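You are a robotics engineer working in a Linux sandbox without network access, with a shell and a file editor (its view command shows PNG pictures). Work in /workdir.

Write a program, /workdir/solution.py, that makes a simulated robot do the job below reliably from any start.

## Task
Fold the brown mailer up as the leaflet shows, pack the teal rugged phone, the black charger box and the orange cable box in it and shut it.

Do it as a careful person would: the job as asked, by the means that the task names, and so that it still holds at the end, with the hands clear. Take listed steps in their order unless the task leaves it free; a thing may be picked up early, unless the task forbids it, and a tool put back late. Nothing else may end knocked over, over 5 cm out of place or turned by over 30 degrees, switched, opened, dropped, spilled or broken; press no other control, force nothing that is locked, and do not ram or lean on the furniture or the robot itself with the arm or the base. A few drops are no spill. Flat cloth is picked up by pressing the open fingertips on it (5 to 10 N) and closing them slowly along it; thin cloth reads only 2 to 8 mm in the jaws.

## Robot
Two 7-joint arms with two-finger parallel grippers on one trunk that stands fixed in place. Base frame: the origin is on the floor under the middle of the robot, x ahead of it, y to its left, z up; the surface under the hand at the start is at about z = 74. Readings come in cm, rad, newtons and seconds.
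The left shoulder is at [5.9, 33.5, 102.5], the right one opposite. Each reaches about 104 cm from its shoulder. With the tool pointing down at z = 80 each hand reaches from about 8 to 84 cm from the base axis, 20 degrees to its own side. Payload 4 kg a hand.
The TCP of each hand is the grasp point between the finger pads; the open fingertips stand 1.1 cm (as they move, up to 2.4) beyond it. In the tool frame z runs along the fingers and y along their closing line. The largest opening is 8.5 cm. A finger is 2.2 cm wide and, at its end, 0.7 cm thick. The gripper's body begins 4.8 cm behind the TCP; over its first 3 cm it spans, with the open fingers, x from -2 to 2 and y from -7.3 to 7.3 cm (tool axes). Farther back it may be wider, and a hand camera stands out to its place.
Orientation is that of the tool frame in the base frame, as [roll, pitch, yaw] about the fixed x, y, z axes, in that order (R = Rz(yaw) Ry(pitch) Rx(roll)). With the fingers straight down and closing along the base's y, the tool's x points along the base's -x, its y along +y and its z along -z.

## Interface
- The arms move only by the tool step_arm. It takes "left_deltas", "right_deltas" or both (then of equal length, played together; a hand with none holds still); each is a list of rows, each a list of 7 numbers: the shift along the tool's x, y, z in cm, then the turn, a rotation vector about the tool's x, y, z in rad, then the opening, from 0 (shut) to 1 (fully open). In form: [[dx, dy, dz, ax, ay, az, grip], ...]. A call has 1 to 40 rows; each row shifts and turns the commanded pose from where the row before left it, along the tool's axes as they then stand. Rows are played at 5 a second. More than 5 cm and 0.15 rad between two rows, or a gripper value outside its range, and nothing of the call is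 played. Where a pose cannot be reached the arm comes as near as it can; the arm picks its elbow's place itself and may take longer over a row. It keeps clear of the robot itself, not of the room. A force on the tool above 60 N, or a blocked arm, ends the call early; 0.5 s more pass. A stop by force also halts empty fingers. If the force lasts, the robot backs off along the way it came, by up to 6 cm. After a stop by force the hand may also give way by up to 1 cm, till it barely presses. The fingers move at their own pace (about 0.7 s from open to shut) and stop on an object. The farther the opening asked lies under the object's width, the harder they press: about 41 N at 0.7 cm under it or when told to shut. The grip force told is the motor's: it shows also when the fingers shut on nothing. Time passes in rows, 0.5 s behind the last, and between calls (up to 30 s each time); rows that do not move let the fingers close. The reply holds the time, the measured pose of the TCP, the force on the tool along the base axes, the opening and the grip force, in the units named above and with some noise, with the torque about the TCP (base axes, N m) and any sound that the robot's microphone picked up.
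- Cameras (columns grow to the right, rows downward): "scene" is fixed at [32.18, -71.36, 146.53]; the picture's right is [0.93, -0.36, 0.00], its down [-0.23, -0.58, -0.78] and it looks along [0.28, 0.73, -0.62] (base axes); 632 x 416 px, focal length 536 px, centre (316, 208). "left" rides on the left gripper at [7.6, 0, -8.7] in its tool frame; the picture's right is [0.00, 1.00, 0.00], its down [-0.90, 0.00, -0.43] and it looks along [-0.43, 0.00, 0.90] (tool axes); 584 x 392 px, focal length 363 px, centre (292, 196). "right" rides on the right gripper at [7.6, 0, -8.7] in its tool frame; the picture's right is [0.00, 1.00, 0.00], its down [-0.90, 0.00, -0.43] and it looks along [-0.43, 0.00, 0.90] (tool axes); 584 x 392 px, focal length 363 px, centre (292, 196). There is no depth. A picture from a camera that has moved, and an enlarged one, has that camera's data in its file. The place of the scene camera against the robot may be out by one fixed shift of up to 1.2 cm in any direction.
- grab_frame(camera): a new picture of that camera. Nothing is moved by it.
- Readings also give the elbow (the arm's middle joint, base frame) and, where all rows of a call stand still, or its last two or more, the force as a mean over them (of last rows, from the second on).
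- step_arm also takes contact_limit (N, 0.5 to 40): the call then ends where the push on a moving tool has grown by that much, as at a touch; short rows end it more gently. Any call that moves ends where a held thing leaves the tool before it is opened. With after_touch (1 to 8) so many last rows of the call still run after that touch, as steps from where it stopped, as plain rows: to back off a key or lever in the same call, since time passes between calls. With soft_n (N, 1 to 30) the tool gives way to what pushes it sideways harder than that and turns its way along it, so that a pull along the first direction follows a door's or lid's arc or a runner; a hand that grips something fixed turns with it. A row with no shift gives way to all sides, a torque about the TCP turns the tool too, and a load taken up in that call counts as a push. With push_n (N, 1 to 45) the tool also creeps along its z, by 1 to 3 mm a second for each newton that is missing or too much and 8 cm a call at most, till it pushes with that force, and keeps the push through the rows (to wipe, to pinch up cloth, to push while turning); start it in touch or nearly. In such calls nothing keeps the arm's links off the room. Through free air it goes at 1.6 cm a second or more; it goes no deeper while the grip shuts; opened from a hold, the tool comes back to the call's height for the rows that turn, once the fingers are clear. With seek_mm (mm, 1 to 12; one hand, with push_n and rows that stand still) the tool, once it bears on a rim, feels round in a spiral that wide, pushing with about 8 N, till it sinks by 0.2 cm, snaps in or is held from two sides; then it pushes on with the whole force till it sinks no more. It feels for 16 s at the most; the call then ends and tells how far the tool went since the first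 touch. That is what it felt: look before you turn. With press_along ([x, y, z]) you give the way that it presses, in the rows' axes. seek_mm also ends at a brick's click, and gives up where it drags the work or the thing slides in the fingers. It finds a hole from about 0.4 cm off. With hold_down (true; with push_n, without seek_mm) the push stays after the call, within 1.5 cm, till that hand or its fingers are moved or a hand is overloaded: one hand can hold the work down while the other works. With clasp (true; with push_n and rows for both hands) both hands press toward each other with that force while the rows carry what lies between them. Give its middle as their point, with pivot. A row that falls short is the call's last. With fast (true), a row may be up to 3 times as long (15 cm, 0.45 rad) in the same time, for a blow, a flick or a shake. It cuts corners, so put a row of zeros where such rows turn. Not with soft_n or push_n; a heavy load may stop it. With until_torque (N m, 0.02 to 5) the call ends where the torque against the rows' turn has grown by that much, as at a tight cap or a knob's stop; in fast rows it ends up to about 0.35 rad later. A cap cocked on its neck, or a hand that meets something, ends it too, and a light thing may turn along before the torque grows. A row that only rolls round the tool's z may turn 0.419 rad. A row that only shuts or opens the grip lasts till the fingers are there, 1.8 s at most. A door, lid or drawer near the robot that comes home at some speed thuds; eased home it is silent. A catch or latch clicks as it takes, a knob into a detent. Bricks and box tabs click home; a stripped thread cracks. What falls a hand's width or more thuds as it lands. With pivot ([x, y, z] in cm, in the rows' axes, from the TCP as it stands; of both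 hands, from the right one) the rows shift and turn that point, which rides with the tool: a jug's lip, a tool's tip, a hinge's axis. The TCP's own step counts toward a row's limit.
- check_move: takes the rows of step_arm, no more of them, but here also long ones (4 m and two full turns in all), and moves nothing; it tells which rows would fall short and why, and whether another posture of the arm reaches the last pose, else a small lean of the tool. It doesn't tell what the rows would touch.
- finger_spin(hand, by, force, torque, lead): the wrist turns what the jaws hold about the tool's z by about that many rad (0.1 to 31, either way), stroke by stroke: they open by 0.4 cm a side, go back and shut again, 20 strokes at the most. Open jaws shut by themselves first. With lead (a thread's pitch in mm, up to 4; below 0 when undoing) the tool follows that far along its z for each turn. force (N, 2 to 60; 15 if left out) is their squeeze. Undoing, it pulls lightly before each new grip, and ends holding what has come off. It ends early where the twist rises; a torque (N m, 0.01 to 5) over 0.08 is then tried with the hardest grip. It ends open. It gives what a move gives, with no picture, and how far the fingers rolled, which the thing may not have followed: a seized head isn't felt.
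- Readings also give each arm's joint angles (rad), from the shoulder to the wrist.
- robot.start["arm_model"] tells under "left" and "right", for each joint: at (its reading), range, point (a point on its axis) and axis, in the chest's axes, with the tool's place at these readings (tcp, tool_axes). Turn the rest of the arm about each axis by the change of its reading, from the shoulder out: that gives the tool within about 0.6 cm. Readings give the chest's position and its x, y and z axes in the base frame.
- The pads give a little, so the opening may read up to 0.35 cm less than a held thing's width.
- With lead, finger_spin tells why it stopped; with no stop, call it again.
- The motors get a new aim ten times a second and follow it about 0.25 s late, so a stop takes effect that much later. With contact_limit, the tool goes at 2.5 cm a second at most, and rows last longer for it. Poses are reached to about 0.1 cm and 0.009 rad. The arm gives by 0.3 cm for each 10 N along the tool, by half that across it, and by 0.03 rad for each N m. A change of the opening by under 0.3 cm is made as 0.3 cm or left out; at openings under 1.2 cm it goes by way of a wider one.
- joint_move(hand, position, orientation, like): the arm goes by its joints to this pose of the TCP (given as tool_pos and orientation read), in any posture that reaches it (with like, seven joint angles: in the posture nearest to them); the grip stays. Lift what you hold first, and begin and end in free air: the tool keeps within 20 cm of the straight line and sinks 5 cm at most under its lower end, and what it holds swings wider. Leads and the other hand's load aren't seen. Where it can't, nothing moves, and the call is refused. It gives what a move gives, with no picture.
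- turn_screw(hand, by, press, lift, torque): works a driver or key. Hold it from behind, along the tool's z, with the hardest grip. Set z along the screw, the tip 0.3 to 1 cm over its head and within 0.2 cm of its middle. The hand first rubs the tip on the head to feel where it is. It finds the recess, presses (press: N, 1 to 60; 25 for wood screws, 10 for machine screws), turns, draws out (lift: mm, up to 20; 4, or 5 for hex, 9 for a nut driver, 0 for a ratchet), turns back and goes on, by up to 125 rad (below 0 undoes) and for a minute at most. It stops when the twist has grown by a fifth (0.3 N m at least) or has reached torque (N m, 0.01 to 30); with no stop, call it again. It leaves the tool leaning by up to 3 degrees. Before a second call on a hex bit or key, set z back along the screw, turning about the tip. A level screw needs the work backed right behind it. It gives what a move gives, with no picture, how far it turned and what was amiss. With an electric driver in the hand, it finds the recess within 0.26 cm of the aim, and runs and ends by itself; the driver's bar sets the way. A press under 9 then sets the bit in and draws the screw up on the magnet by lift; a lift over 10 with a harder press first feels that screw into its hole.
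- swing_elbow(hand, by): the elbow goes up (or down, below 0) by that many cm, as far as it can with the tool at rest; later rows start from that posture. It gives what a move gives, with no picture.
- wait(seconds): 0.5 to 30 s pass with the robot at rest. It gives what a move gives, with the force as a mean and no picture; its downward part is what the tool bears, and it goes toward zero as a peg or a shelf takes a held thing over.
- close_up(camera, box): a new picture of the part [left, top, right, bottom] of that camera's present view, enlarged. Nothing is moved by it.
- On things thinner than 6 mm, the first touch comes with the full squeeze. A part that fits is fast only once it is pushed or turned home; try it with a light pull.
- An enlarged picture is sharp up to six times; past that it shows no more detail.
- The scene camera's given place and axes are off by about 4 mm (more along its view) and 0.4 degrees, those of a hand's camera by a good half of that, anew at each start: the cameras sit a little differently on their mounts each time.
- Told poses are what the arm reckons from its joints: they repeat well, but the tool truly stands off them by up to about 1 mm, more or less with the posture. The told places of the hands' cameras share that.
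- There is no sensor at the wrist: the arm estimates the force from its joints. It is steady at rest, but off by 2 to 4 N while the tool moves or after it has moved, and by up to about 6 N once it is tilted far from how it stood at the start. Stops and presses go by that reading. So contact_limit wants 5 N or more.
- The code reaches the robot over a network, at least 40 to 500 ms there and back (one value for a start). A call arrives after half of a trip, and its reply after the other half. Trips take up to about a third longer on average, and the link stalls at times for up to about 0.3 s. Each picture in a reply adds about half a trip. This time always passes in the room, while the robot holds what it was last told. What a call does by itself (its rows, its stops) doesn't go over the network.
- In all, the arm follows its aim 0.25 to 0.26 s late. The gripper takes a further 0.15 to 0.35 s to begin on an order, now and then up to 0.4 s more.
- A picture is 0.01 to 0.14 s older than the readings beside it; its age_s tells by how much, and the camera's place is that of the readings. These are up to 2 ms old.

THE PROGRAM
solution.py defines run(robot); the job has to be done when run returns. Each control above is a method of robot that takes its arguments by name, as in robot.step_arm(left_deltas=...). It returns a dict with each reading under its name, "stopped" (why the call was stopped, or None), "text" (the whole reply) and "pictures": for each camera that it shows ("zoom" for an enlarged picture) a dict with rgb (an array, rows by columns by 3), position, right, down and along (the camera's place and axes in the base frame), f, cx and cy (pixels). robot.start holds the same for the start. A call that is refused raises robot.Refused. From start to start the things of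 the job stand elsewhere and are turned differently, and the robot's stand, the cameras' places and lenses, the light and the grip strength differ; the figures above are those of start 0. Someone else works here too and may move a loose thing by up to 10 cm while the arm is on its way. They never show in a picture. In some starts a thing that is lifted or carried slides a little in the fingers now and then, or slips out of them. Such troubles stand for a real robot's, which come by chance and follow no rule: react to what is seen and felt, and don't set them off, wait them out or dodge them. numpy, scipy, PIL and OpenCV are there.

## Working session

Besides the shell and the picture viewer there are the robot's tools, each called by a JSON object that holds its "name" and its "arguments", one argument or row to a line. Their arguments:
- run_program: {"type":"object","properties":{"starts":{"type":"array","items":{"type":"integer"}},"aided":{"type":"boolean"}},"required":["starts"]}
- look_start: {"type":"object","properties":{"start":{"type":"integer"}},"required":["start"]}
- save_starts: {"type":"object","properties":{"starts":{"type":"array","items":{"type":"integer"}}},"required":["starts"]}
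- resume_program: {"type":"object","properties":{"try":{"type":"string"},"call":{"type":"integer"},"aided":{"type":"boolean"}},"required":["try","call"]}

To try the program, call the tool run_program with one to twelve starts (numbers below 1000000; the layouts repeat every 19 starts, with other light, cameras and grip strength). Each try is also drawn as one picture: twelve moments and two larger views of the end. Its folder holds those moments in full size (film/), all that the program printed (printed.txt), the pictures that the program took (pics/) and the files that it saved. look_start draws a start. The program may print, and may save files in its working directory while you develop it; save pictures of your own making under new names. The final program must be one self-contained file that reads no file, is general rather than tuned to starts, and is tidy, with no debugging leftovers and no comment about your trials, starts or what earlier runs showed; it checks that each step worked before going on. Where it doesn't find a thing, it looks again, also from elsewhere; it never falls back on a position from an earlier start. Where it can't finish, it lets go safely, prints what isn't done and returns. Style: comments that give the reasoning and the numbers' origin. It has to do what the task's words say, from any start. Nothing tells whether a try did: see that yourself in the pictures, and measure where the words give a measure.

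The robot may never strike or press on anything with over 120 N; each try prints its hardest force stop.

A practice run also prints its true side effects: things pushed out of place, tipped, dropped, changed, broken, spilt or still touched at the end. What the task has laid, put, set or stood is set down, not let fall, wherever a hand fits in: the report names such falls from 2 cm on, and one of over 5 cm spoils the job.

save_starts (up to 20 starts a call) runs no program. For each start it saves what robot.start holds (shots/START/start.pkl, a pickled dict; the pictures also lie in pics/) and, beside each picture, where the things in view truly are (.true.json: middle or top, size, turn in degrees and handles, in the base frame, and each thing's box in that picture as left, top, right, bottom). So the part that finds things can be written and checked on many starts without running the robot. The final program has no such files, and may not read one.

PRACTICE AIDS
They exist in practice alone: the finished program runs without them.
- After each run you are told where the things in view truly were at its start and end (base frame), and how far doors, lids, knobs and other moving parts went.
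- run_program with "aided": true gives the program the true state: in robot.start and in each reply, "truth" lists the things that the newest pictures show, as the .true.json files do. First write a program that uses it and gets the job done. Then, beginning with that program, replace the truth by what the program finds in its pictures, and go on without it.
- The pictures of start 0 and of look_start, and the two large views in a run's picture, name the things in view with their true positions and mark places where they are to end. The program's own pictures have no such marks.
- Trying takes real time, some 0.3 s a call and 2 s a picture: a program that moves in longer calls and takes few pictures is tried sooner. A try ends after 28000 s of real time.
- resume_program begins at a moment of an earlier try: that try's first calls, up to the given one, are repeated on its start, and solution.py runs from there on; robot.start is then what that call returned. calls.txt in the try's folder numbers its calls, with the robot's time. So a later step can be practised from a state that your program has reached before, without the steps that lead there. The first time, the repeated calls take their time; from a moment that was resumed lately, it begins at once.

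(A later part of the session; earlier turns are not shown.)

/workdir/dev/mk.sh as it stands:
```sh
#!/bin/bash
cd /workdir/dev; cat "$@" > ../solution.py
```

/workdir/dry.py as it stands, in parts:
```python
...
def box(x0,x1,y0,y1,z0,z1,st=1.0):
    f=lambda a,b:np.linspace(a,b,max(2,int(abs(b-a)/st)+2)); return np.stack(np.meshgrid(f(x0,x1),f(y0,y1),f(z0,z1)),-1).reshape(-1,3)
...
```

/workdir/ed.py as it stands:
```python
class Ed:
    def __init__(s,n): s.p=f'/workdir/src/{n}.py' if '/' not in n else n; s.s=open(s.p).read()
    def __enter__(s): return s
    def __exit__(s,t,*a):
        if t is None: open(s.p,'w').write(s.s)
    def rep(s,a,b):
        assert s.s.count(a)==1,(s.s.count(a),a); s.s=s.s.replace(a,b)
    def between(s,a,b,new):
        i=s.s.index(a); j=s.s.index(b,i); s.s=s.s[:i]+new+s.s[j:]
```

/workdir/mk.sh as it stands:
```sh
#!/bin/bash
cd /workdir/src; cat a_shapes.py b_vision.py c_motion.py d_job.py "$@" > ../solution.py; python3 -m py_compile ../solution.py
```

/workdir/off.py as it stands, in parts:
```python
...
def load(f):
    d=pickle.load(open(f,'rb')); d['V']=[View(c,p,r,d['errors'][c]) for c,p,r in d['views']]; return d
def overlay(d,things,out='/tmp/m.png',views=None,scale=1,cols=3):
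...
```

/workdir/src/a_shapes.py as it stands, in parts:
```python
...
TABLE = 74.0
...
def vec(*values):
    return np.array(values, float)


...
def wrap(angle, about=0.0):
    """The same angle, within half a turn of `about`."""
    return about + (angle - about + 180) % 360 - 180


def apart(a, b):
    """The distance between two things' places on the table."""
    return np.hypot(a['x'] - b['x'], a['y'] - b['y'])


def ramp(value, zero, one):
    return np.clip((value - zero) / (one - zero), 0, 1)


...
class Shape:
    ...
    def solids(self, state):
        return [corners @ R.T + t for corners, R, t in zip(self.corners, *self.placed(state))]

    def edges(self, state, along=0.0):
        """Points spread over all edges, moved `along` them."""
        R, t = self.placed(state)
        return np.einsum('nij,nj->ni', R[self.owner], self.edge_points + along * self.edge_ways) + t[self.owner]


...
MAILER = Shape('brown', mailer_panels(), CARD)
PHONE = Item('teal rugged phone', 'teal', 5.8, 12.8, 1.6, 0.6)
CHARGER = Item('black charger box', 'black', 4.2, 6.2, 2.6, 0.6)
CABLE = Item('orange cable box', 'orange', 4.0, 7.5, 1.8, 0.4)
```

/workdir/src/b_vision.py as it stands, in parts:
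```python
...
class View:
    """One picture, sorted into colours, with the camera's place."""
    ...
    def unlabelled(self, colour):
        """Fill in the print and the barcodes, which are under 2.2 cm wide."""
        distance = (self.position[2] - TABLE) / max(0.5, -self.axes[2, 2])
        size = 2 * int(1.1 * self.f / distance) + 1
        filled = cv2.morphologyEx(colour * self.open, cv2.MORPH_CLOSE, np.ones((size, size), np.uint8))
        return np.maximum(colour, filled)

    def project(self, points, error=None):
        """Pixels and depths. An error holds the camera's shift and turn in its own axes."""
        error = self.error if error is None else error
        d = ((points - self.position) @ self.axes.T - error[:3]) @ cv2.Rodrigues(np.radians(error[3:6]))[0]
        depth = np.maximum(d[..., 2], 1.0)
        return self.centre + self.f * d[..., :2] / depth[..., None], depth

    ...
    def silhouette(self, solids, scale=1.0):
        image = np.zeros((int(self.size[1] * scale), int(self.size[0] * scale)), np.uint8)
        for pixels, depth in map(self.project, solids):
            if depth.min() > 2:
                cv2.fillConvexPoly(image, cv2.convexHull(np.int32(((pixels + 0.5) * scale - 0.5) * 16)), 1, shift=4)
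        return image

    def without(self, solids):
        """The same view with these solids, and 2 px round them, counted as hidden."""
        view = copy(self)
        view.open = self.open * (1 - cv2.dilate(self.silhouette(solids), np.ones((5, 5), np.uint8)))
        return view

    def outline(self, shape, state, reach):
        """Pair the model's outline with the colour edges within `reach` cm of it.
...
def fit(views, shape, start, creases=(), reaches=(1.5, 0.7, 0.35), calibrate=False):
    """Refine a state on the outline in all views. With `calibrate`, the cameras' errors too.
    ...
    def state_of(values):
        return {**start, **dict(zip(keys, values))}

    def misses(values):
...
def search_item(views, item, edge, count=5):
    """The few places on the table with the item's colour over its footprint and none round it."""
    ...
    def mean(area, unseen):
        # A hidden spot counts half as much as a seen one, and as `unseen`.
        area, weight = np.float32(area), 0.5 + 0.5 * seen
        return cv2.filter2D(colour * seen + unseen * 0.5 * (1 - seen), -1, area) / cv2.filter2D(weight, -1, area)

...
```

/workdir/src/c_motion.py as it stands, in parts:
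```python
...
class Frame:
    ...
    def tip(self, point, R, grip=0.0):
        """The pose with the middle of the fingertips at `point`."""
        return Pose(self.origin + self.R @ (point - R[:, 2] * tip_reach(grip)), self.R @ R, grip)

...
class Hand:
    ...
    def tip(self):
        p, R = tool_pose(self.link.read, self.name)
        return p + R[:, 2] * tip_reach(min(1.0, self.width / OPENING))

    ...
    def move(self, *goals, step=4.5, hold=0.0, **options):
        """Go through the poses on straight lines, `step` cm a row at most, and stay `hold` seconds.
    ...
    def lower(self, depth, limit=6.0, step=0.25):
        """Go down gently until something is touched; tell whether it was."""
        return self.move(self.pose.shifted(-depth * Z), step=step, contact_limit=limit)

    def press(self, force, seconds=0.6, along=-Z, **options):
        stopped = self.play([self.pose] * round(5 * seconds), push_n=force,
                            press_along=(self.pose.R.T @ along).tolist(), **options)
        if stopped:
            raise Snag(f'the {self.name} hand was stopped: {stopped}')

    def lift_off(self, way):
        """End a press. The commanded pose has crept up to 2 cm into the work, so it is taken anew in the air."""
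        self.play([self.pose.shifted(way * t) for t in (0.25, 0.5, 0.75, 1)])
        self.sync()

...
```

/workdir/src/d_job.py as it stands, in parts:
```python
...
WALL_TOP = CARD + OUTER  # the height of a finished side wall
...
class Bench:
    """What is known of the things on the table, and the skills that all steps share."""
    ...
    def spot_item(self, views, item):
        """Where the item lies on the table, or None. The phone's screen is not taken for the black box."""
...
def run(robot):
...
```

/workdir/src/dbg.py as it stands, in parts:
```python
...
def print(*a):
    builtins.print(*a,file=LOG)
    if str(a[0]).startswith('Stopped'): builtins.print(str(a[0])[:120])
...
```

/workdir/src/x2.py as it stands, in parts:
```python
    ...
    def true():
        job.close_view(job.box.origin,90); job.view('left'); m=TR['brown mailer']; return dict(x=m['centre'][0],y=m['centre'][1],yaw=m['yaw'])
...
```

```bash
cd /workdir && cat > /tmp/h7.py <<'E'
import pickle,glob,json,re,numpy as np
np.set_printoptions(precision=2,suppress=True,linewidth=200)
R=pickle.load(open('/tmp/R.pkl','rb')); L=pickle.load(open('/workdir/layouts.pkl','rb'))
for k,c in enumerate(('teal','black','orange')):
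    T=[];F=[]
    for f in sorted({r[0] for r in R if r[1]==c}):
        st=int(re.search(r'start(\d+)',f)[1]); t=L[st%19][4][k]
        C=[(np.hypot(r[2]['x']-t[0],r[2]['y']-t[1]),r[3],r[2]) for r in R if r[0]==f and r[1]==c]
        tr=[x for x in C if x[0]<2.5]; nm=f.split('/')[-2]+'/'+f[-6:-4]
        if tr: T.append((max(tr,key=lambda x:x[1][1])[1],nm))
        else: print('no true',c,nm)
        fa=[x for x in C if x[0]>5]
        if fa and (tr or f.endswith('01.pkl')): b=max(fa,key=lambda x:x[1][1]-x[1][4]); F.append((b[1],nm,round(b[2]['x']),round(b[2]['y'])))
    print(c,'q q2 n c ring inside')
    for x in sorted(T,key=lambda x:x[0][1]-x[0][4])[:5]: print('  T',np.array(x[0]),*x[1:])
    print('  max ring true',max(x[0][4] for x in T),'min inside',min(x[0][5] for x in T))
    for x in sorted(F,key=lambda x:-(x[0][1]-x[0][4]))[:7]: print('  F',np.array(x[0]),*x[1:])
E
python3 /tmp/h7.py
```

```text
teal q q2 n c ring inside
  T [  0.72   0.82 203.     0.72   0.     0.48] 049_start41/01
  T [  0.74   0.83 133.     0.65   0.     0.54] 049_start28/01
  T [  0.77   0.84 194.     0.55   0.     0.47] 049_start51/01
  T [  0.65   0.85 139.     0.82   0.     0.51] 044_start3/01
  T [  0.72   0.86 141.     0.53   0.     0.49] 047_start35/01
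  max ring true 0.0017347239091386163 min inside 0.4407209546778268
  F [  0.58   0.61 142.     0.43   0.08   0.39] 049_start36/01 58 13
  F [  0.42   0.47 165.     0.52   0.05   0.3 ] 047_start29/01 71 31
  F [  0.39   0.49 108.     0.42   0.08   0.39] 044_start17/01 59 11
  F [  0.38   0.44 205.     0.34   0.05   0.3 ] 044_start15/01 67 25
  F [  0.39   0.44 195.     0.42   0.06   0.34] 047_start30/01 53 22
  F [  0.42   0.43 105.     0.27   0.05   0.25] 049_start34/01 76 19
  F [  0.3    0.44 169.     0.59   0.07   0.32] 049_start42/01 68 25
no true black 044_start0/24
no true black 044_start18/26
no true black 044_start5/27
no true black 047_start30/26
black q q2 n c ring inside
  T [ 0.57  0.55 73.    0.86  0.15  0.68] 044_start4/01
  T [ 0.62  0.68 28.    0.86  0.02  0.84] 044_start18/01
  T [ 0.66  0.8  70.    0.97  0.11  0.88] 047_start30/01
  T [ 0.59  0.74 58.    0.95  0.02  0.87] 049_start28/01
  T [ 0.59  0.74 58.    0.95  0.02  0.87] 049_start28/02
  max ring true 0.15380049916965288 min inside 0.46610164726191067
  F [ 0.85  0.86 70.    0.91  0.03  0.9 ] 049_start34/01 71 23
  F [  0.49   0.85 102.     0.83   0.02   0.71] 044_start17/01 55 18
  F [  0.64   0.84 117.     0.93   0.03   0.8 ] 049_start36/01 55 19
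  F [  0.56   0.77 112.     0.89   0.03   0.76] 044_start15/01 70 23
  F [  0.69   0.86 118.     0.86   0.14   0.77] 044_start2/03 73 35
  F [ 0.62  0.84 85.    0.84  0.13  0.74] 044_start2/01 73 35
  F [  0.57   0.76 111.     0.98   0.05   0.72] 047_start25/01 54 17
orange q q2 n c ring inside
  T [ 0.82  0.83 72.    0.93  0.    0.8 ] 047_start30/01
  T [  0.83   0.85 120.     0.9    0.     0.83] 044_start18/01
  T [ 0.88  0.88 72.    0.92  0.    0.87] 044_start9/01
  T [ 0.82  0.88 89.    0.9   0.    0.79] 049_start37/01
  T [ 0.88  0.88 84.    0.91  0.    0.85] 049_start51/01
  max ring true 0.00559506001547918 min inside 0.5813445252242637
  F [ 0.46  0.75 72.    0.47  0.04  0.42] 049_start34/01 51 51
  F [ 0.74  0.8  44.    0.61  0.1   0.61] 044_start12/01 47 59
  F [ 0.51  0.7  66.    0.37  0.03  0.31] 044_start17/01 41 52
  F [  0.5    0.67 102.     0.79   0.04   0.45] 044_start9/01 46 46
  F [ 0.51  0.66 77.    0.38  0.05  0.36] 047_start31/01 46 57
  F [ 0.53  0.66 76.    0.47  0.05  0.41] 044_start2/01 41 57
  F [ 0.39  0.67 75.    0.61  0.08  0.54] 049_start42/01 51 57
```

```bash
cd /workdir && sed -i 's/fa=\[x for x in C if x\[0\]>5\]/p=L[st%19][4][0]; fa=[x for x in C if x[0]>5 and (c!="black" or np.hypot(x[2]["x"]-p[0],x[2]["y"]-p[1])>4.5)]/; s/enumerate((.teal.,.black.,.orange.))/((1,"black"),)/' /tmp/h7.py && python3 /tmp/h7.py; cat > /tmp/h8.py <<'E'
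exec(open('/workdir/off.py').read())
R=pickle.load(open('/tmp/R.pkl','rb')); L=pickle.load(open('/workdir/layouts.pkl','rb')); ims=[]
for run in('044_start4','044_start18'):
    f=f'/workdir/runs/{run}/look01.pkl'; t=L[int(run[9:])%19][4][1]; d=load(f)
    s=max([r for r in R if r[0]==f and r[1]=='black' and np.hypot(r[2]['x']-t[0],r[2]['y']-t[1])<2.5],key=lambda r:r[3][1])[2]; print(s,t)
    ims.append(overlay(d,[(CHARGER,s)],out=None,views=[0,1,4],scale=.75))
cv2.imwrite('/tmp/m.png',np.vstack(ims)[...,::-1])
d=load('/workdir/runs/044_start12/look01.pkl')
for nm,s in(('yellow',dict(x=47.5,y=59,yaw=0)),('orange',dict(x=65,y=-31,yaw=0))):
  for v,(c,p,r) in zip(d['V'],d['views']):
    m=(v.silhouette(CABLE.solids(s))>0)&(v.colours['orange']>.8); rgb=p['rgb'].astype(float); rgb/=(rgb.mean(2)/np.maximum(v.light,1e-3))[m].mean() if m.any() else 1
    if m.any(): n=rgb/(rgb.sum(2,keepdims=True)+.1); w=n[...,0]-n[...,2]; m&=w>.25; print(nm,c,np.percentile((n[...,1]-(n[...,0]+n[...,2])/2)[m],[5,50,95]) if m.any() else '')
E
python3 /tmp/h8.py
```

```text
no true black 044_start0/24
no true black 044_start18/26
no true black 044_start5/27
no true black 047_start30/26
black q q2 n c ring inside
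  T [ 0.57  0.55 73.    0.86  0.15  0.68] 044_start4/01
  T [ 0.62  0.68 28.    0.86  0.02  0.84] 044_start18/01
  T [ 0.66  0.8  70.    0.97  0.11  0.88] 047_start30/01
  T [ 0.59  0.74 58.    0.95  0.02  0.87] 049_start28/01
  T [ 0.59  0.74 58.    0.95  0.02  0.87] 049_start28/02
  max ring true 0.15380049916965288 min inside 0.46610164726191067
  F [ 0.59  0.76 34.    0.46  0.2   0.46] 047_start30/01 70 58
  F [ 0.59  0.78 41.    0.51  0.22  0.51] 047_start31/01 37 -58
  F [ 0.31  0.62 52.    0.38  0.05  0.21] 047_start29/01 29 47
  F [ 0.41  0.6  35.    0.39  0.04  0.19] 047_start35/01 25 48
  F [ 0.49  0.63 38.    0.58  0.1   0.47] 044_start5/01 79 -7
  F [ 0.51  0.61 38.    0.63  0.09  0.44] 047_start24/01 79 -7
  F [ 0.51  0.59 86.    0.4   0.08  0.23] 049_start21/01 41 43
{'x': np.float64(51.23220593158081), 'y': np.float64(-23.8900452782691), 'yaw': np.float64(-4.5782506417696505)} (50.2, -24.9, -96.0)
{'x': np.float64(61.21538453140447), 'y': np.float64(-15.344258139950083), 'yaw': np.float64(184.85050872828202)} (62.4, -15.3, 9.0)
yellow right [0.07 0.12 0.16]
orange scene [-0.21 -0.06 -0.05]
orange left [-0.12 -0.09 -0.04]
orange right [-0.09 -0.06 -0.05]
orange right [-0.09 -0.05 -0.04]
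```

View /tmp/m.png

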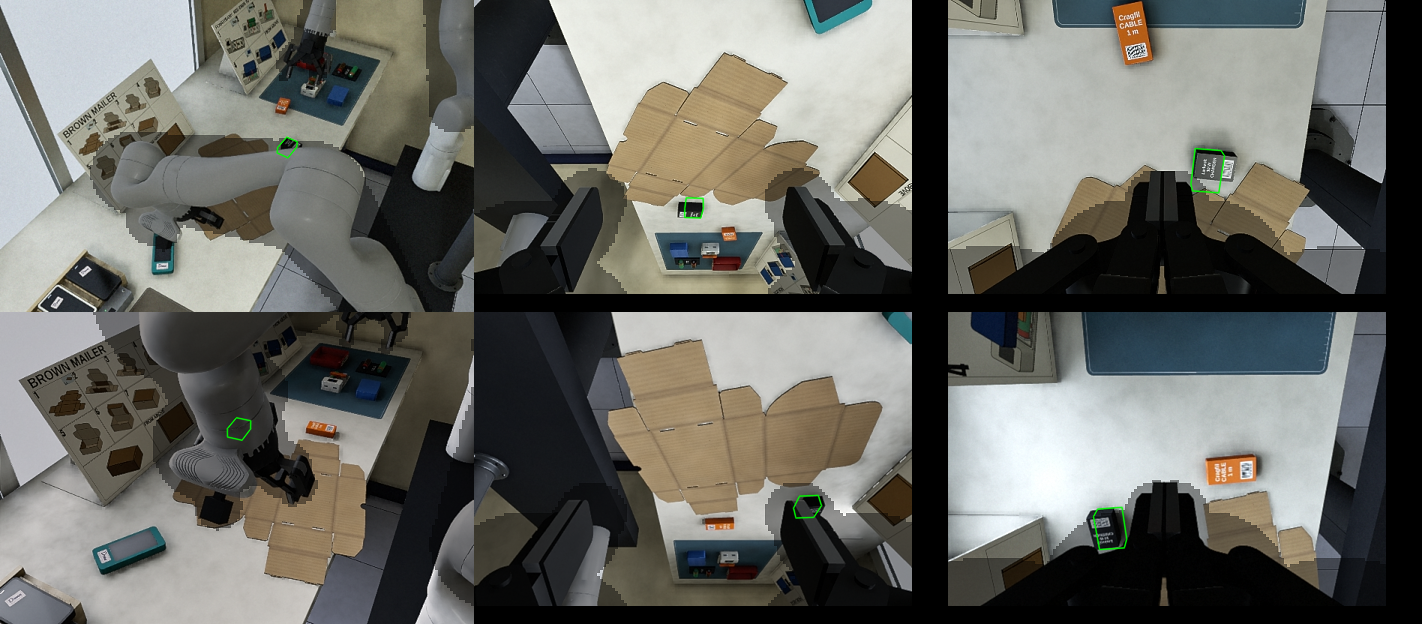

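```bash
cd /workdir && python3 - <<'E'
from ed import Ed
with Ed('b_vision') as e:
    e.between("    # The smallest item's outline has 34 points","def best_match",'''    # A point agrees within 0.25 cm, or 2.5 px in a distant view. The smallest item's outline has
    # 34 points; a shape that shows fewer is not fully confirmed.
    state = state_of(values)
    pixel = np.concatenate([view.project(shape.edges(state)[pair[0]])[1] / view.f for view, pair in zip(views, pairs)])
    return state, (abs(misses(values)) < np.maximum(0.25, 2.5 * pixel)).sum() / max(34, sum(pair[3] for pair in pairs))


''')
    e.between("def coloured_share","def plan_view",'''def colour_shares(views, item, state):
    """The share of the item's colour within its silhouette, and in a band from 0.6 to 2 cm round it."""
    coloured, seen = np.zeros((2, 2))
    for view in views:
        pixel = view.project(vec(state['x'], state['y'], TABLE))[1] / view.f
        distance = pixel * cv2.distanceTransform(1 - view.silhouette(item.solids(state)), cv2.DIST_L2, 3)
        for i, area in enumerate((distance == 0, abs(distance - 1.3) < 0.7)):
            coloured[i] += (view.open * view.colours[item.colour])[area].sum() * pixel ** 2
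            seen[i] += view.open[area].sum() * pixel ** 2
    return coloured / np.maximum(seen, 1)


''')
    e.between("        # Warmth reads 0 on the table","        # The glossy boxes pale",'''        # Warmth reads 0 on the table, 0.14 on the card, 0.3 or more on orange and -0.3 on teal, in sun
        # or shade. Greenness tells teal (0.1) from blue (0), and orange (-0.05) from yellow (0.12).
        # The 0.1 keeps grain from passing for colour.
        red, green, blue = np.moveaxis(rgb / (rgb.sum(2, keepdims=True) + 0.1), 2, 0)
        warmth, greenness = red - blue, green - (red + blue) / 2
        black = ramp(self.light, 0.5, 0.28) * ramp(warmth, 0.1, 0.05) * ramp(rgb[..., 1] - rgb[..., 0], 0.08, 0.05)
        self.colours = {
            'brown': ramp(warmth, 0.03, 0.11),
            'teal': ramp(warmth, -0.08, -0.16) * ramp(greenness, 0.015, 0.05),
            'orange': self.unlabelled(ramp(warmth, 0.19, 0.28) * ramp(greenness, 0.06, 0.01)),
            'black': self.unlabelled(black)}
''')
with Ed('d_job') as e:
    e.between("        starts = search_item(views, item, self.edge[0])","    # ---- holding the mailer down",'''        def score(state, agreed):
            # A part of something larger has the colour round it, too. The phone is teal over 0.45 only.
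            inside, around = colour_shares(views, item, state)
            return agreed - around if inside > 0.3 else 0

        starts = search_item(views, item, self.edge[0])
        if item is CHARGER and self.items.get(PHONE):
            starts = [start for start in starts if apart(start, self.items[PHONE]) > 4]
        found = [fit(views, item, {**start, 'yaw': start['yaw'] + k}) for start in starts for k in (0, 45, 90, 135)]
        best = max(found, key=lambda result: score(*result))
        # The items score 0.7 to 1; the other things on the table stay under 0.6.
        return best[0] if score(*best) > 0.65 else None

''')
with Ed('b_vision') as e:
    e.rep("def search_item(views, item, edge, count=5):","def search_item(views, item, edge, count=6):")
E
cat > /tmp/h9.py <<'E'
exec(open('/workdir/off.py').read())
from multiprocessing import Pool
import re,time
L=pickle.load(open('/workdir/layouts.pkl','rb'))
def one(f):
    d=pickle.load(open(f,'rb'))
    if d['tag']!='item': return []
    d=load(f); views=[v.without(MAILER.solids(d['state'])) for v in d['V']]; out=[]; first=f.endswith('01.pkl'); lay=L[int(re.search(r'start(\d+)',f)[1])%19][4]
    for k,item in enumerate((PHONE,CHARGER,CABLE)):
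        if not first and item.name!=d['item']: continue
        t0=time.time(); starts=search_item(views,item,d['edge'][0]); t=dict(x=lay[k][0],y=lay[k][1],yaw=lay[k][2]); ph=dict(x=lay[0][0],y=lay[0][1])
        if item is CHARGER and first: starts=[s for s in starts if apart(s,ph)>4]
        F=[]
        for s,q in [fit(views,item,{**s,'yaw':s['yaw']+k}) for s in starts for k in(0,45,90,135)]:
            i,a=colour_shares(views,item,s); F.append((q-a if i>.3 else 0,s))
        b=max(F,key=lambda r:r[0]); o=max([r for r in F if apart(r[1],b[1])>5]+[(0,t)],key=lambda r:r[0])
        out.append((item.colour,round(b[0],2),f.split('/')[-2]+'/'+f[-6:-4],f"d{apart(b[1],t):.1f} a{wrap(2*(b[1]['yaw']-t['yaw']))/2:.0f}",round(o[0],2),round(o[1]['x']),round(o[1]['y']),round(time.time()-t0,1),apart(b[1],t)))
    return out
R=sum(Pool(2).map(one,sorted(glob.glob('/workdir/runs/04[479]_start*/look*.pkl'))),[])
for c in('teal','black','orange'):
    A=[r for r in R if r[0]==c]; print(c,len(A))
    for r in sorted(A,key=lambda r:r[1])[:8]: print('  low',*r[1:8])
    for r in sorted(A,key=lambda r:-r[4])[:4]: print('  oth',*r[1:8])
    for r in A:
        if r[8]>.8: print('  off',*r[1:8])
E
time OMP_NUM_THREADS=1 python3 /tmp/h9.py
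```

```text
teal 36
  low 0.82 049_start28/01 d0.4 a-0 0 57 14 1.2
  low 0.82 049_start41/01 d0.2 a0 0 44 33 1.3
  low 0.84 044_start3/01 d0.3 a0 0 44 33 1.3
  low 0.85 047_start25/01 d0.2 a1 0.28 56 13 1.3
  low 0.86 049_start51/01 d0.1 a-0 0 47 41 1.3
  low 0.87 047_start27/01 d0.1 a0 0 70 35 1.2
  low 0.87 047_start35/01 d0.1 a1 0 55 27 1.1
  low 0.88 049_start36/01 d0.1 a0 0.54 58 13 1.2
  oth 0.88 049_start36/01 d0.1 a0 0.54 58 13 1.2
  oth 0.91 044_start17/01 d0.2 a1 0.41 59 11 1.3
  oth 0.92 049_start42/01 d0.3 a0 0.4 69 30 1.2
  oth 0.96 047_start30/01 d0.2 a1 0.39 53 22 1.3
black 63
  low 0.46 044_start4/01 d76.8 a67 0.43 79 46 1.1
  low 0.6 044_start18/01 d1.2 a-4 0.39 31 -56 1.1
  low 0.7 047_start30/01 d0.1 a-2 0.6 70 58 1.0
  low 0.74 049_start28/01 d0.2 a0 0.14 28 23 1.0
  low 0.74 049_start28/02 d0.2 a0 0.38 55 19 1.2
  low 0.74 049_start28/03 d0.2 a0 0.42 55 19 1.5
  low 0.76 044_start2/25 d0.4 a-0 0.34 70 -54 1.5
  low 0.76 044_start2/26 d0.4 a-0 0.36 71 -48 1.9
  oth 0.92 044_start2/03 d0.2 a-0 0.71 73 35 1.9
  oth 0.89 044_start2/02 d0.2 a0 0.67 73 35 1.7
  oth 0.7 047_start30/01 d0.1 a-2 0.6 70 58 1.0
  oth 0.96 047_start31/01 d0.1 a1 0.56 37 -58 1.1
  off 0.99 044_start0/24 d9.0 a66 0.36 78 47 1.5
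  off 0.6 044_start18/01 d1.2 a-4 0.39 31 -56 1.1
  off 0.97 044_start18/26 d2.7 a-1 0.27 31 -55 1.5
  off 0.46 044_start4/01 d76.8 a67 0.43 79 46 1.1
  off 0.84 044_start5/27 d8.7 a6 0.48 32 49 1.5
  off 0.89 047_start26/29 d2.1 a-1 0.06 21 43 1.4
  off 0.89 047_start26/30 d2.1 a-1 0.06 21 43 1.7
  off 0.91 047_start26/31 d2.1 a-0 0 22 43 2.0
  off 0.91 047_start30/26 d6.7 a74 0.49 70 58 1.3
  off 0.92 047_start35/25 d2.0 a15 0.45 25 52 1.3
orange 36
  low 0.85 044_start18/01 d0.1 a0 0.29 49 -65 1.2
  low 0.85 049_start37/01 d0.0 a1 0.18 77 -7 1.2
  low 0.86 047_start30/01 d0.2 a-2 0.04 77 -15 1.2
  low 0.88 049_start51/01 d0.1 a-1 0.2 42 -62 1.3
  low 0.89 044_start9/01 d0.1 a0 0.22 82 -29 1.1
  low 0.89 047_start23/01 d0.1 a0 0.11 88 14 1.2
  low 0.89 049_start32/01 d0.1 a-1 0.35 73 3 1.2
  low 0.89 049_start36/01 d0.1 a0 0.08 78 6 1.2
  oth 0.9 047_start20/01 d0.2 a0 0.39 56 -60 1.2
  oth 0.89 049_start32/01 d0.1 a-1 0.35 73 3 1.2
  oth 1.0 044_start6/01 d0.1 a-0 0.33 72 -10 1.1
  oth 1.0 047_start31/01 d0.1 a-0 0.32 84 15 1.2
real	1m40.300s
user	2m53.231s
sys	0m1.868s
```

```bash
cd /workdir && cat > /tmp/h10.py <<'E'
exec(open('/workdir/off.py').read())
from multiprocessing import Pool
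import json
def one(n):
    st=pickle.load(open(f'/workdir/shots/{n}/start.pkl','rb')); T={}
    for c in('scene','left','right'):
        j=json.load(open(f'/workdir/shots/{n}/pics/000_{c}.true.json'))
        for t in (j if isinstance(j,list) else j.get('things',j.get('truth'))): T[t['name']]=t
    V=[View(c,st['pictures'][c],st,np.zeros(7)) for c in('scene','left','right')]; S=lambda t:dict(x=t['centre'][0],y=t['centre'][1],yaw=t['yaw'])
    m,q=fit(V,MAILER,S(T['brown mailer']),reaches=(2.5,1.5,.7,.35),calibrate=True); o=f"{n} m {q:.2f} d{apart(m,S(T['brown mailer'])):.1f}"
    for it in(PHONE,CHARGER,CABLE):
        o+=' | '+it.colour[0]
        if it.name not in T: continue
        for v in V:
            v=v.without(MAILER.solids(m)); s=S(T[it.name]); s['yaw']+=0
            if v.outline(it,s,.35)[3]<30: continue
            s,q=fit([v],it,s); i,a=colour_shares([v],it,s); o+=f" {v.camera[0]}{q-a:.2f}/{i:.2f}"
    return o
for r in Pool(2).map(one,range(500,520)): print(r)
E
OMP_NUM_THREADS=1 python3 /tmp/h10.py
```

```text
500 m 0.99 d0.3 | t s0.65/0.42 l0.98/0.47 | b s0.90/0.43 r0.95/0.97 | o s1.00/0.28 r1.00/0.40
501 m 0.99 d0.2 | t s1.00/0.49 | b s0.81/0.93 r1.00/0.93 | o s0.94/0.74 r1.00/0.65
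502 m 0.99 d0.2 | t s1.00/0.50 l0.94/0.53 | b r1.00/0.94 | o r1.00/0.94
503 m 0.99 d0.2 | t l0.98/0.46 | b s0.97/0.88 r1.00/0.96 | o s1.00/0.79 r1.00/0.89
504 m 0.99 d0.3 | t l0.96/0.48 | b s0.94/0.92 r0.93/0.69 | o s1.00/0.89 r0.98/0.93
505 m 0.98 d0.3 | t s0.82/0.45 | b s0.95/0.91 r0.96/0.96 | o s1.00/0.70 r1.00/0.91
506 m 0.99 d0.3 | t l0.91/0.43 | b s1.00/0.85 r1.00/0.94 | o s1.00/0.75 r1.00/0.84
507 m 0.98 d0.0 | t s1.00/0.52 l0.93/0.48 | b s1.00/0.89 | o s1.00/0.83 r1.00/0.93
508 m 0.98 d0.0 | t s1.00/0.47 l0.97/0.49 | b s0.82/0.94 | o r1.00/0.91
509 m 0.98 d0.3 | t s1.00/0.49 l0.98/0.47 | b r0.95/0.92 | o r0.83/0.94
510 m 0.99 d0.1 | t l0.98/0.45 | b s0.88/0.40 r0.75/0.18 | o s1.00/0.87
511 m 1.00 d0.1 | t s1.00/0.47 l0.92/0.44 | b s0.97/0.90 | o s1.00/0.71 r1.00/0.95
512 m 0.99 d0.1 | t s0.87/0.44 l1.00/0.45 | b s1.00/0.70 r1.00/0.79 | o s1.00/0.86 r0.88/0.78
513 m 0.98 d0.2 | t s0.79/0.43 l1.00/0.45 | b s0.98/0.92 r0.99/0.94 | o s1.00/0.48 r1.00/0.62
514 m 0.98 d0.2 | t s0.97/0.46 | b r0.88/0.91 | o r1.00/0.26
515 m 0.98 d0.4 | t | b r0.97/0.96 | o r1.00/0.80
516 m 0.99 d0.2 | t s0.85/0.46 l0.96/0.48 | b | o s1.00/0.67 r1.00/0.91
517 m 0.99 d0.2 | t s1.00/0.51 l0.93/0.48 | b r1.00/0.90 | o
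518 m 0.99 d0.3 | t s0.85/0.49 | b s0.98/0.86 r0.88/0.98 | o
519 m 0.99 d0.2 | t s1.00/0.48 l0.96/0.46 | b r0.98/0.98 | o r1.00/0.84
```

```bash
cd /workdir && cat > /tmp/h11.py <<'E'
exec(open('/workdir/off.py').read())
import json
ims=[]
for n,c,it in((500,'scene',CABLE),(500,'right',CABLE),(514,'right',CABLE),(513,'scene',CABLE),(510,'right',CHARGER),(510,'scene',CHARGER),(500,'scene',CHARGER)):
    st=pickle.load(open(f'/workdir/shots/{n}/start.pkl','rb')); j=json.load(open(f'/workdir/shots/{n}/pics/000_{c}.true.json'))
    t=[t for t in (j if isinstance(j,list) else j.get('things',j.get('truth'))) if t['name']==it.name][0]
    v=View(c,st['pictures'][c],st,np.zeros(7)); p,d=v.project(vec(*t['centre'])); w=int(12*v.f/d); cr=lambda a:cv2.resize(cv2.getRectSubPix(a,(w,w),tuple(map(float,p))),(190,190))
    im=np.ascontiguousarray(st['pictures'][c]['rgb']); rgb=im.astype(float); m=v.silhouette(it.solids(dict(x=t['centre'][0],y=t['centre'][1],yaw=t['yaw'])))>0
    print(n,c,'light',np.percentile(v.light[m],[10,30,50]),'contrast',np.percentile(v.contrasts[it.colour][m],[30,50]),np.median(rgb[m],0))
    ims.append(np.vstack([cr(im),cv2.cvtColor(cr(np.uint8(255*v.colours[it.colour])),cv2.COLOR_GRAY2RGB)]))
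cv2.imwrite('/tmp/m.png',np.hstack(ims)[...,::-1])
E
python3 /tmp/h11.py
```

```text
500 scene light [0.14 0.55 0.81] contrast [0.12 1.  ] [155. 133. 111.]
500 right light [0.23 0.75 0.81] contrast [1. 1.] [219. 153. 109.]
514 right light [0.24 0.51 0.93] contrast [0.96 1.  ] [221. 175. 145.]
513 scene light [0.12 0.29 0.59] contrast [1. 1.] [139.  94.  74.]
510 right light [0.05 0.7  0.74] contrast [1.87 1.97] [145. 157. 171.]
510 scene light [0.03 0.47 0.6 ] contrast [2.84 3.33] [125.  124.5 127. ]
500 scene light [0.01 0.04 0.22] contrast [2.87 5.77] [26. 39. 45.]
```

View /tmp/m.png

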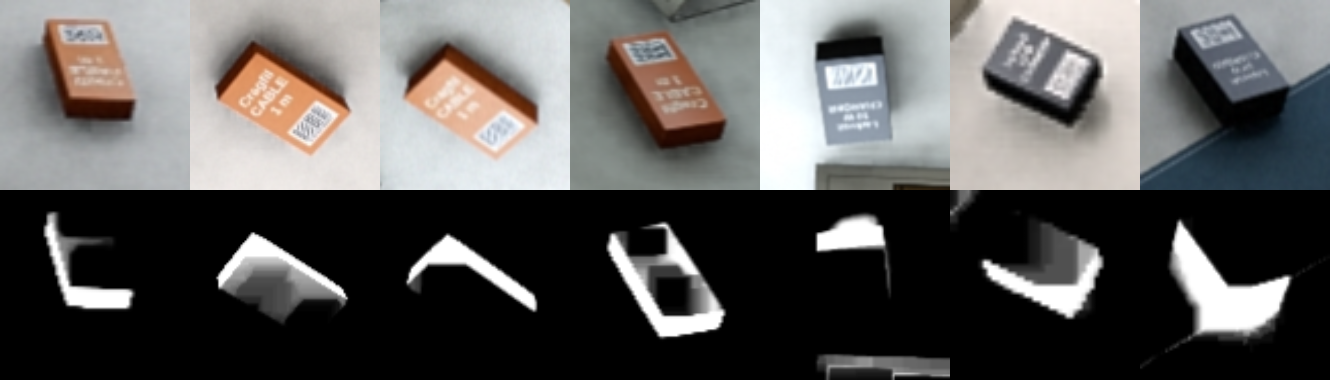

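```bash
cd /workdir && python3 - <<'E'
from ed import Ed
with Ed('b_vision') as e:
    e.rep("ramp(warmth, 0.19, 0.28) * ramp(greenness","ramp(warmth, 0.12, 0.22) * ramp(greenness")
with Ed('d_job') as e:
    e.rep("""            # A part of something larger has the colour round it, too. The phone is teal over 0.45 only.
""","""            # A part of something larger has the colour round it, too. Glare may leave a box only its sides' colour.
""")
    e.rep("if inside > 0.3 else 0","if inside > 0.2 else 0")
    e.rep("for x, y in ((26, 34), (26, 18), (18, 46)):","for x, y in ((26, 34), (26, 18), (18, 46), (35, 28), (12, 28)):")
E
cat > /tmp/h12.py <<'E'
exec(open('/workdir/off.py').read())
from multiprocessing import Pool
import json
L=pickle.load(open('/workdir/layouts.pkl','rb'))
def one(n):
    st=pickle.load(open(f'/workdir/shots/{n}/start.pkl','rb')); l=L[n%19]
    V=[View(c,st['pictures'][c],st,np.zeros(7)) for c in('scene','left','right')]
    m,q=fit(V,MAILER,dict(x=l[0],y=l[1],yaw=l[2]),reaches=(2.5,1.5,.7,.35),calibrate=True); o=f"{n}"; V=[v.without(MAILER.solids(m)) for v in V]
    B=type('o',(),dict(edge=(l[3],0),items={PHONE:dict(x=l[4][0][0],y=l[4][0][1])}))()
    for it,t in zip((PHONE,CHARGER,CABLE),l[4]):
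        t=dict(x=t[0],y=t[1],yaw=t[2]); s=Bench.spot_item(B,V,it); vis=sum(v.outline(it,t,.35)[3] for v in V)
        o+=f" | {it.colour[0]} n{vis} "+(f"d{apart(s,t):.1f} a{wrap(2*(s['yaw']-t['yaw']))/2:.0f}" if s else 'NONE')
    return o
for r in Pool(2).map(one,range(500,520)): print(r)
E
OMP_NUM_THREADS=1 python3 /tmp/h12.py; sed -i 's/if i>.3 else/if i>.2 else/' /tmp/h9.py; OMP_NUM_THREADS=1 python3 /tmp/h9.py | grep -v "  off" | awk '/^[a-z]/{n=0} {n++} n<4||/oth/'
```

```text
teal 36
  low 0.82 049_start28/01 d0.4 a-0 0.27 61 22 1.4
  low 0.82 049_start41/01 d0.2 a0 0.27 44 33 1.5
  oth 0.88 049_start36/01 d0.1 a0 0.54 58 13 1.5
  oth 0.91 044_start17/01 d0.2 a1 0.41 59 11 1.3
  oth 0.92 049_start42/01 d0.3 a0 0.4 69 30 1.6
  oth 0.96 047_start30/01 d0.2 a1 0.39 53 22 1.3
black 63
  low 0.46 044_start4/01 d76.8 a67 0.43 79 46 1.0
  low 0.6 044_start18/01 d1.2 a-4 0.39 31 -56 1.2
  oth 0.92 044_start2/03 d0.2 a-0 0.71 73 35 2.1
  oth 0.89 044_start2/02 d0.2 a0 0.67 73 35 1.8
  oth 0.7 047_start30/01 d0.1 a-2 0.6 70 58 1.0
  oth 0.96 047_start31/01 d0.1 a1 0.56 37 -58 1.1
orange 36
  low 0.83 044_start18/01 d0.1 a1 0.28 49 -65 1.5
  low 0.85 047_start30/01 d0.2 a-0 0.31 71 58 1.1
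  oth 0.87 044_start9/01 d0.1 a0 0.6 48 62 1.1
  oth 0.93 049_start48/01 d0.1 a0 0.43 40 62 2.2
  oth 0.89 049_start32/01 d0.1 a-1 0.4 74 5 1.5
  oth 0.99 049_start22/01 d0.1 a1 0.39 56 59 1.3multiprocessing.pool.RemoteTraceback: 
"""
Traceback (most recent call last):
  File "/tmp/h12.py", line 11, in one
    t=dict(x=t[0],y=t[1],yaw=t[2]); s=Bench.spot_item(B,V,it); vis=sum(v.outline(it,t,.35)[3] for v in V)
                                      ~~~~~~~~~~~~~~~^^^^^^^^
  File "<string>", line 162, in spot_item
  File "<string>", line 250, in search_item
TypeError: unsupported operand type(s) for -: 'NoneType' and 'int'
"""

The above exception was the direct cause of the following exception:

Traceback (most recent call last):
  File "/tmp/h12.py", line 14, in <module>
    for r in Pool(2).map(one,range(500,520)): print(r)
             ~~~~~~~~~~~^^^^^^^^^^^^^^^^^^^^
TypeError: unsupported operand type(s) for -: 'NoneType' and 'int'
```

```bash
cd /workdir && sed -i 's/edge=(l\[3\],0)/edge=(l[3] or 25,0)/' /tmp/h12.py && OMP_NUM_THREADS=1 python3 /tmp/h12.py
```

```text
500 | t n120 d0.2 a1 | b n69 d0.2 a0 | o n72 d0.3 a-1
501 | t n60 d0.3 a0 | b n69 d0.2 a-2 | o n66 d0.4 a0
502 | t n93 d0.0 a0 | b n55 d0.1 a1 | o n37 d0.1 a0
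503 | t n49 d0.1 a0 | b n73 d0.3 a1 | o n72 d0.3 a0
504 | t n54 d0.3 a-2 | b n69 d0.4 a0 | o n83 d0.4 a0
505 | t n67 d0.7 a1 | b n76 d0.1 a-0 | o n95 d0.2 a-1
506 | t n48 d0.5 a-0 | b n72 d0.4 a0 | o n73 d0.3 a0
507 | t n131 d0.2 a-1 | b n44 d0.3 a-1 | o n85 d0.2 a-0
508 | t n97 d0.3 a-0 | b n31 d0.1 a0 | o n36 d0.2 a-0
509 | t n134 d0.2 a1 | b n35 d0.3 a2 | o n48 d0.4 a-1
510 | t n83 d0.2 a0 | b n75 d0.0 a1 | o n37 d0.1 a-2
511 | t n104 d0.1 a1 | b n56 d0.3 a-0 | o n73 d0.3 a-1
512 | t n107 d0.2 a-1 | b n77 d0.0 a0 | o n90 d0.2 a1
513 | t n94 d0.1 a-0 | b n69 d0.2 a0 | o n77 d0.1 a1
514 | t n83 d0.2 a-1 | b n46 d0.1 a0 | o n36 d0.1 a0
515 | t n23 NONE | b n56 d0.3 a1 | o n36 d0.3 a0
516 | t n109 d0.4 a2 | b n0 d44.0 a37 | o n85 d0.1 a0
517 | t n138 d0.3 a-0 | b n60 d0.1 a1 | o n21 NONE
518 | t n60 d0.8 a1 | b n69 d0.2 a-0 | o n28 d0.4 a-2
519 | t n109 d0.4 a1 | b n42 d0.2 a1 | o n36 d0.1 a0
```

```bash
cd /workdir && cat > /tmp/h13.py <<'E'
exec(open('/workdir/off.py').read())
L=pickle.load(open('/workdir/layouts.pkl','rb')); n=516
st=pickle.load(open(f'/workdir/shots/{n}/start.pkl','rb')); l=L[n%19]; C=('scene','left','right')
V=[View(c,st['pictures'][c],st,np.zeros(7)) for c in C]
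m,q=fit(V,MAILER,dict(x=l[0],y=l[1],yaw=l[2]),reaches=(2.5,1.5,.7,.35),calibrate=True); V=[v.without(MAILER.solids(m)) for v in V]
B=type('o',(),dict(edge=(l[3] or 25,0),items={PHONE:dict(x=l[4][0][0],y=l[4][0][1])}))()
s=Bench.spot_item(B,V,CHARGER); print(s,fit(V,CHARGER,s,reaches=(.35,))[1],colour_shares(V,CHARGER,s),[v.outline(CHARGER,s,.35)[3] for v in V])
overlay(dict(V=V,views=[(c,st['pictures'][c],st) for c in C]),[(CHARGER,s)],scale=.75)
E
python3 /tmp/h13.py
```

```text
{'x': np.float64(68.84365139609473), 'y': np.float64(-49.13424184694446), 'yaw': np.float64(168.81942250723)} 0.6764705882352942 [0.54 0.01] [14, 0, 17]
```

View /tmp/m.png

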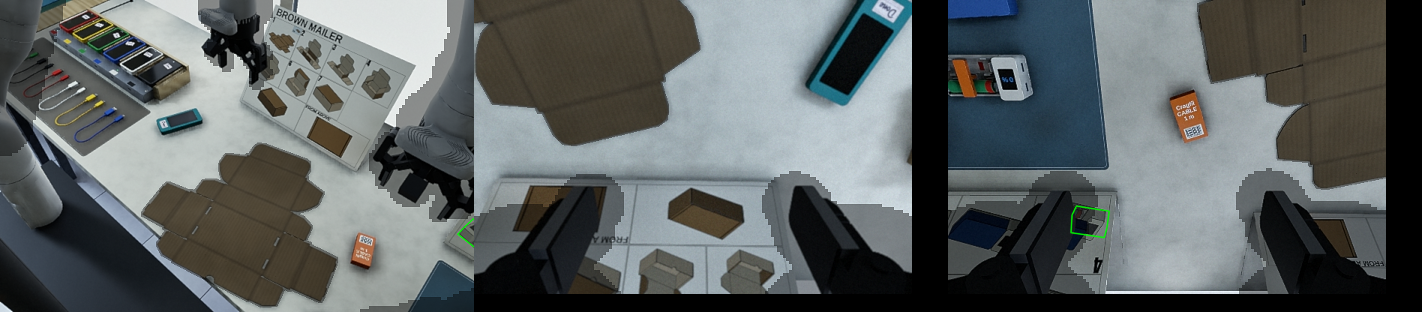

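```bash
cd /workdir && python3 - <<'E'
from ed import Ed
with Ed('b_vision') as e:
    e.rep("reaches=(1.5, 0.7, 0.35), calibrate=False):","reaches=(1.5, 0.7, 0.35), calibrate=False, least=34):")
    e.rep("""    Returns the state and the share of the visible outline that agrees with it.\"\"\"""","""    Returns the state and the share of the visible outline that agrees with it. That counts as `least`
    points long even if less is seen; 34 is the whole outline of the smallest item.\"\"\"""")
    e.rep("""    # A point agrees within 0.25 cm, or 2.5 px in a distant view. The smallest item's outline has
    # 34 points; a shape that shows fewer is not fully confirmed.
""","""    # A point agrees within 0.25 cm, or 2.5 px in a distant view.
""")
    e.rep("/ max(34, sum(pair[3]","/ max(least, sum(pair[3]")
with Ed('d_job') as e:
    e.rep("found = [fit(views, item, {**start, 'yaw': start['yaw'] + k}) for start in starts for k in (0, 45, 90, 135)]",
          "found = [fit(views, item, {**start, 'yaw': start['yaw'] + k}, least=45)\n                 for start in starts for k in (0, 45, 90, 135)]")
E
for s in 21 22 28 32 34 36 37 41 42 47 48 51; do echo -n "$s: "; grep -B0 -A1 "heard" runs/049_start$s/log.txt | grep -v '^--' | sed 's/ L\[.*//; s/ R\[.*//; s/   //g' | tr '\n' ' ' | cut -c1-260; echo; done; grep -A12 -m1 "stand_side_flap" runs/049_start22/log.txt >/dev/null; awk '/stand_side_flap/{f=1} f{print; n++} n>17{exit}' runs/049_start22/log.txt | cut -c1-150
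```

```text
21: heard 173 click, click . 174 t385 press<fold_side_wall heard 209 click, click . 210 t467 press<fold_side_wall 

22: heard 157 click, click . 158 t354 mv<fold_side_wall heard 193 click, click . 194 t436 press<fold_side_wall 

28: heard 136 click, click . 137 t285 press<fold_side_wall heard 172 click, click . 173 t358 press<fold_side_wall 

32: heard 176 click, click . 177 t360 press<fold_side_wall heard 213 click, click . 214 t432 press<fold_side_wall 

34: heard 144 click, click . 145 t338 press<fold_side_wall heard 180 click, click . 181 t425 press<fold_side_wall 

36: heard 194 click, click . 195 t432 press<fold_side_wall heard 227 click, click . 228 t507 mv<fold_side_wall 

37: heard 210 click, click . 211 t411 press<fold_side_wall heard 246 click, click . 247 t484 press<fold_side_wall 

41: heard 157 click, click . 158 t315 mv<fold_side_wall heard 193 click, click . 194 t386 press<fold_side_wall heard 261 thud packing the orange cable box: the orange cable box slipped out 

42: heard 160 click, click . 161 t387 press<fold_side_wall heard 196 click, click . 197 t470 press<fold_side_wall 

47: heard 136 click, click . 137 t296 press<fold_side_wall heard 172 click, click . 173 t375 press<fold_side_wall 

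48: heard 200 click, click . 201 t479 press<fold_side_wall heard 236 click, click . 237 t566 press<fold_side_wall 

51: heard 176 click, click . 177 t376 press<fold_side_wall heard 212 click, click . 213 t451 press<fold_side_wall 

   . 149 t337 mv<stand_side_flap L[-19.4   0.   13.2] F[ 3.  2. -0.] w5.11 R[ 3.2 -1.   0.6] F[ 2. -3. 31.] w0.00 
   . 150 t340 mv<fold_side_wall L[-9.1 -0.2  5.5] F[ 1. -2.  3.] w6.29 R[ 3.2 -1.   0.6] F[ 2. -3. 31.] w0.00 
   . 151 t342 mv<fold_side_wall L[-9.3 -0.3  0.6] F[4. 1. 1.] w6.24 R[ 3.2 -1.   0.6] F[ 2. -3. 31.] w0.00 
   . 152 t344 mv<fold_side_wall L[-9.4 -0.3  0.6] F[3. 1. 0.] w4.27 R[ 3.2 -1.   0.6] F[ 1. -3. 31.] w0.00 
   . 153 t345 mv<fold_side_wall L[-8.9 -0.3  0.7] F[10.  2.  0.] w3.07 R[ 3.1 -1.   0.6] F[ 1. -3. 31.] w0.00 
   . 154 t347 mv<fold_side_wall L[-9.  -0.2  0.8] F[7. 2. 4.] w2.23 R[ 3.1 -1.   0.6] F[ 1. -3. 31.] w0.00 
   . 155 t349 mv<fold_side_wall L[-9.4 -0.2  0.5] F[0. 1. 1.] w1.49 R[ 3.1 -1.   0.6] F[ 1. -3. 31.] w0.00 stopped in r
   NOTE 155 ['stopped in row 3 (left hand): the held thing left the tool; the commanded pose is now the measured one']
   . 156 t350 mv<fold_side_wall L[-9.5 -0.3  0.7] F[ 2.  1. -0.] w1.49 R[ 3.1 -1.   0.6] F[ 1. -3. 31.] w0.00 
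   . 157 t352 mv<fold_side_wall L[-9.7 -0.3  0.7] F[-2.  1.  4.] w0.91 R[ 3.1 -1.   0.6] F[ 1. -3. 31.] w0.00 
   heard 157 click, click
   . 158 t354 mv<fold_side_wall L[-9.5 -0.3  0.7] F[-0. -1.  2.] w2.52 R[ 3.1 -1.   0.6] F[ 1. -3. 31.] w0.00 
   . 159 t356 mv<fold_side_wall L[-9.5 -0.3 11.9] F[ 1.  0. -0.] w2.52 R[ 3.1 -1.   0.6] F[ 1. -3. 31.] w0.00 
   . 160 t358 mv<fold_side_wall L[-22.  -5.  16.] F[2. 2. 0.] w0.00 R[ 3.1 -1.   0.6] F[ 1. -3. 31.] w0.00 
   . 161 t368 jump<park L[-28.8   0.8  23.8] F[ 2. -1.  1.] w0.00 R[ 3.1 -0.9  0.6] F[ 1. -2. 31.] w0.00 
   . 162 t370 mv<grip L[-29.4   0.9  25. ] F[ 2. -1. -1.] w8.47 R[ 3.1 -0.9  0.6] F[ 1. -2. 31.] w0.00 
#164 t370 look (45.0 -0.9 -88) lo=90 lt=90 li=90 q0.97
   . 165 t373 lift_off<unpin R[ 5.4 -1.4  4.6] F[-1. -0. -1.] w0.00 
```

```bash
cd /workdir && python3 - <<'E'
from ed import Ed
with Ed('d_job') as e:
    e.between("        # If the squeeze has not snapped","        hand.move(box.tip(vec(22 * side, -5, 16), R))",'''        # A push on the wall's top squares it and snaps its two tabs into the floor's slots.
        hand.move(box.tip(vec(9.45 * side, -0.5, 12), R), box.tip(vec(9.45 * side, -0.5, WALL_TOP + 1), R))
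        hand.lower(1.6)
        hand.press(25, seconds=1.6)
        hand.lift_off(4 * Z)
''')
    e.rep("overlap=1.5)","overlap=1.15)")
    e.rep("""        # That lift pushes with up to 25 N, and card that jerks under the finger trips the robot's 60 N
        # stop. So the hold is firmer here, and the arm, which is soft sideways, is braced beforehand.""",
"""        # That lift pushes with up to 20 N, and card that jerks under the finger trips the robot's 60 N
        # stop. So the hold is firmer here, and the arm, which is soft sideways, is braced beforehand.""")
E
./mk.sh dbg.py; python3 dry.py 5 2>&1 | tail -5 | cut -c1-150
```

```text
== 5
  call 71 ['fold_back_wall:432', 'attempt:236']: ['low 1.2']
  call 125 ['stand_side_flap:502', 'fold_side_wall:525']: ['hands 1.7']
  call 157 ['stand_side_flap:502', 'fold_side_wall:525']: ['hands 2.1']
```

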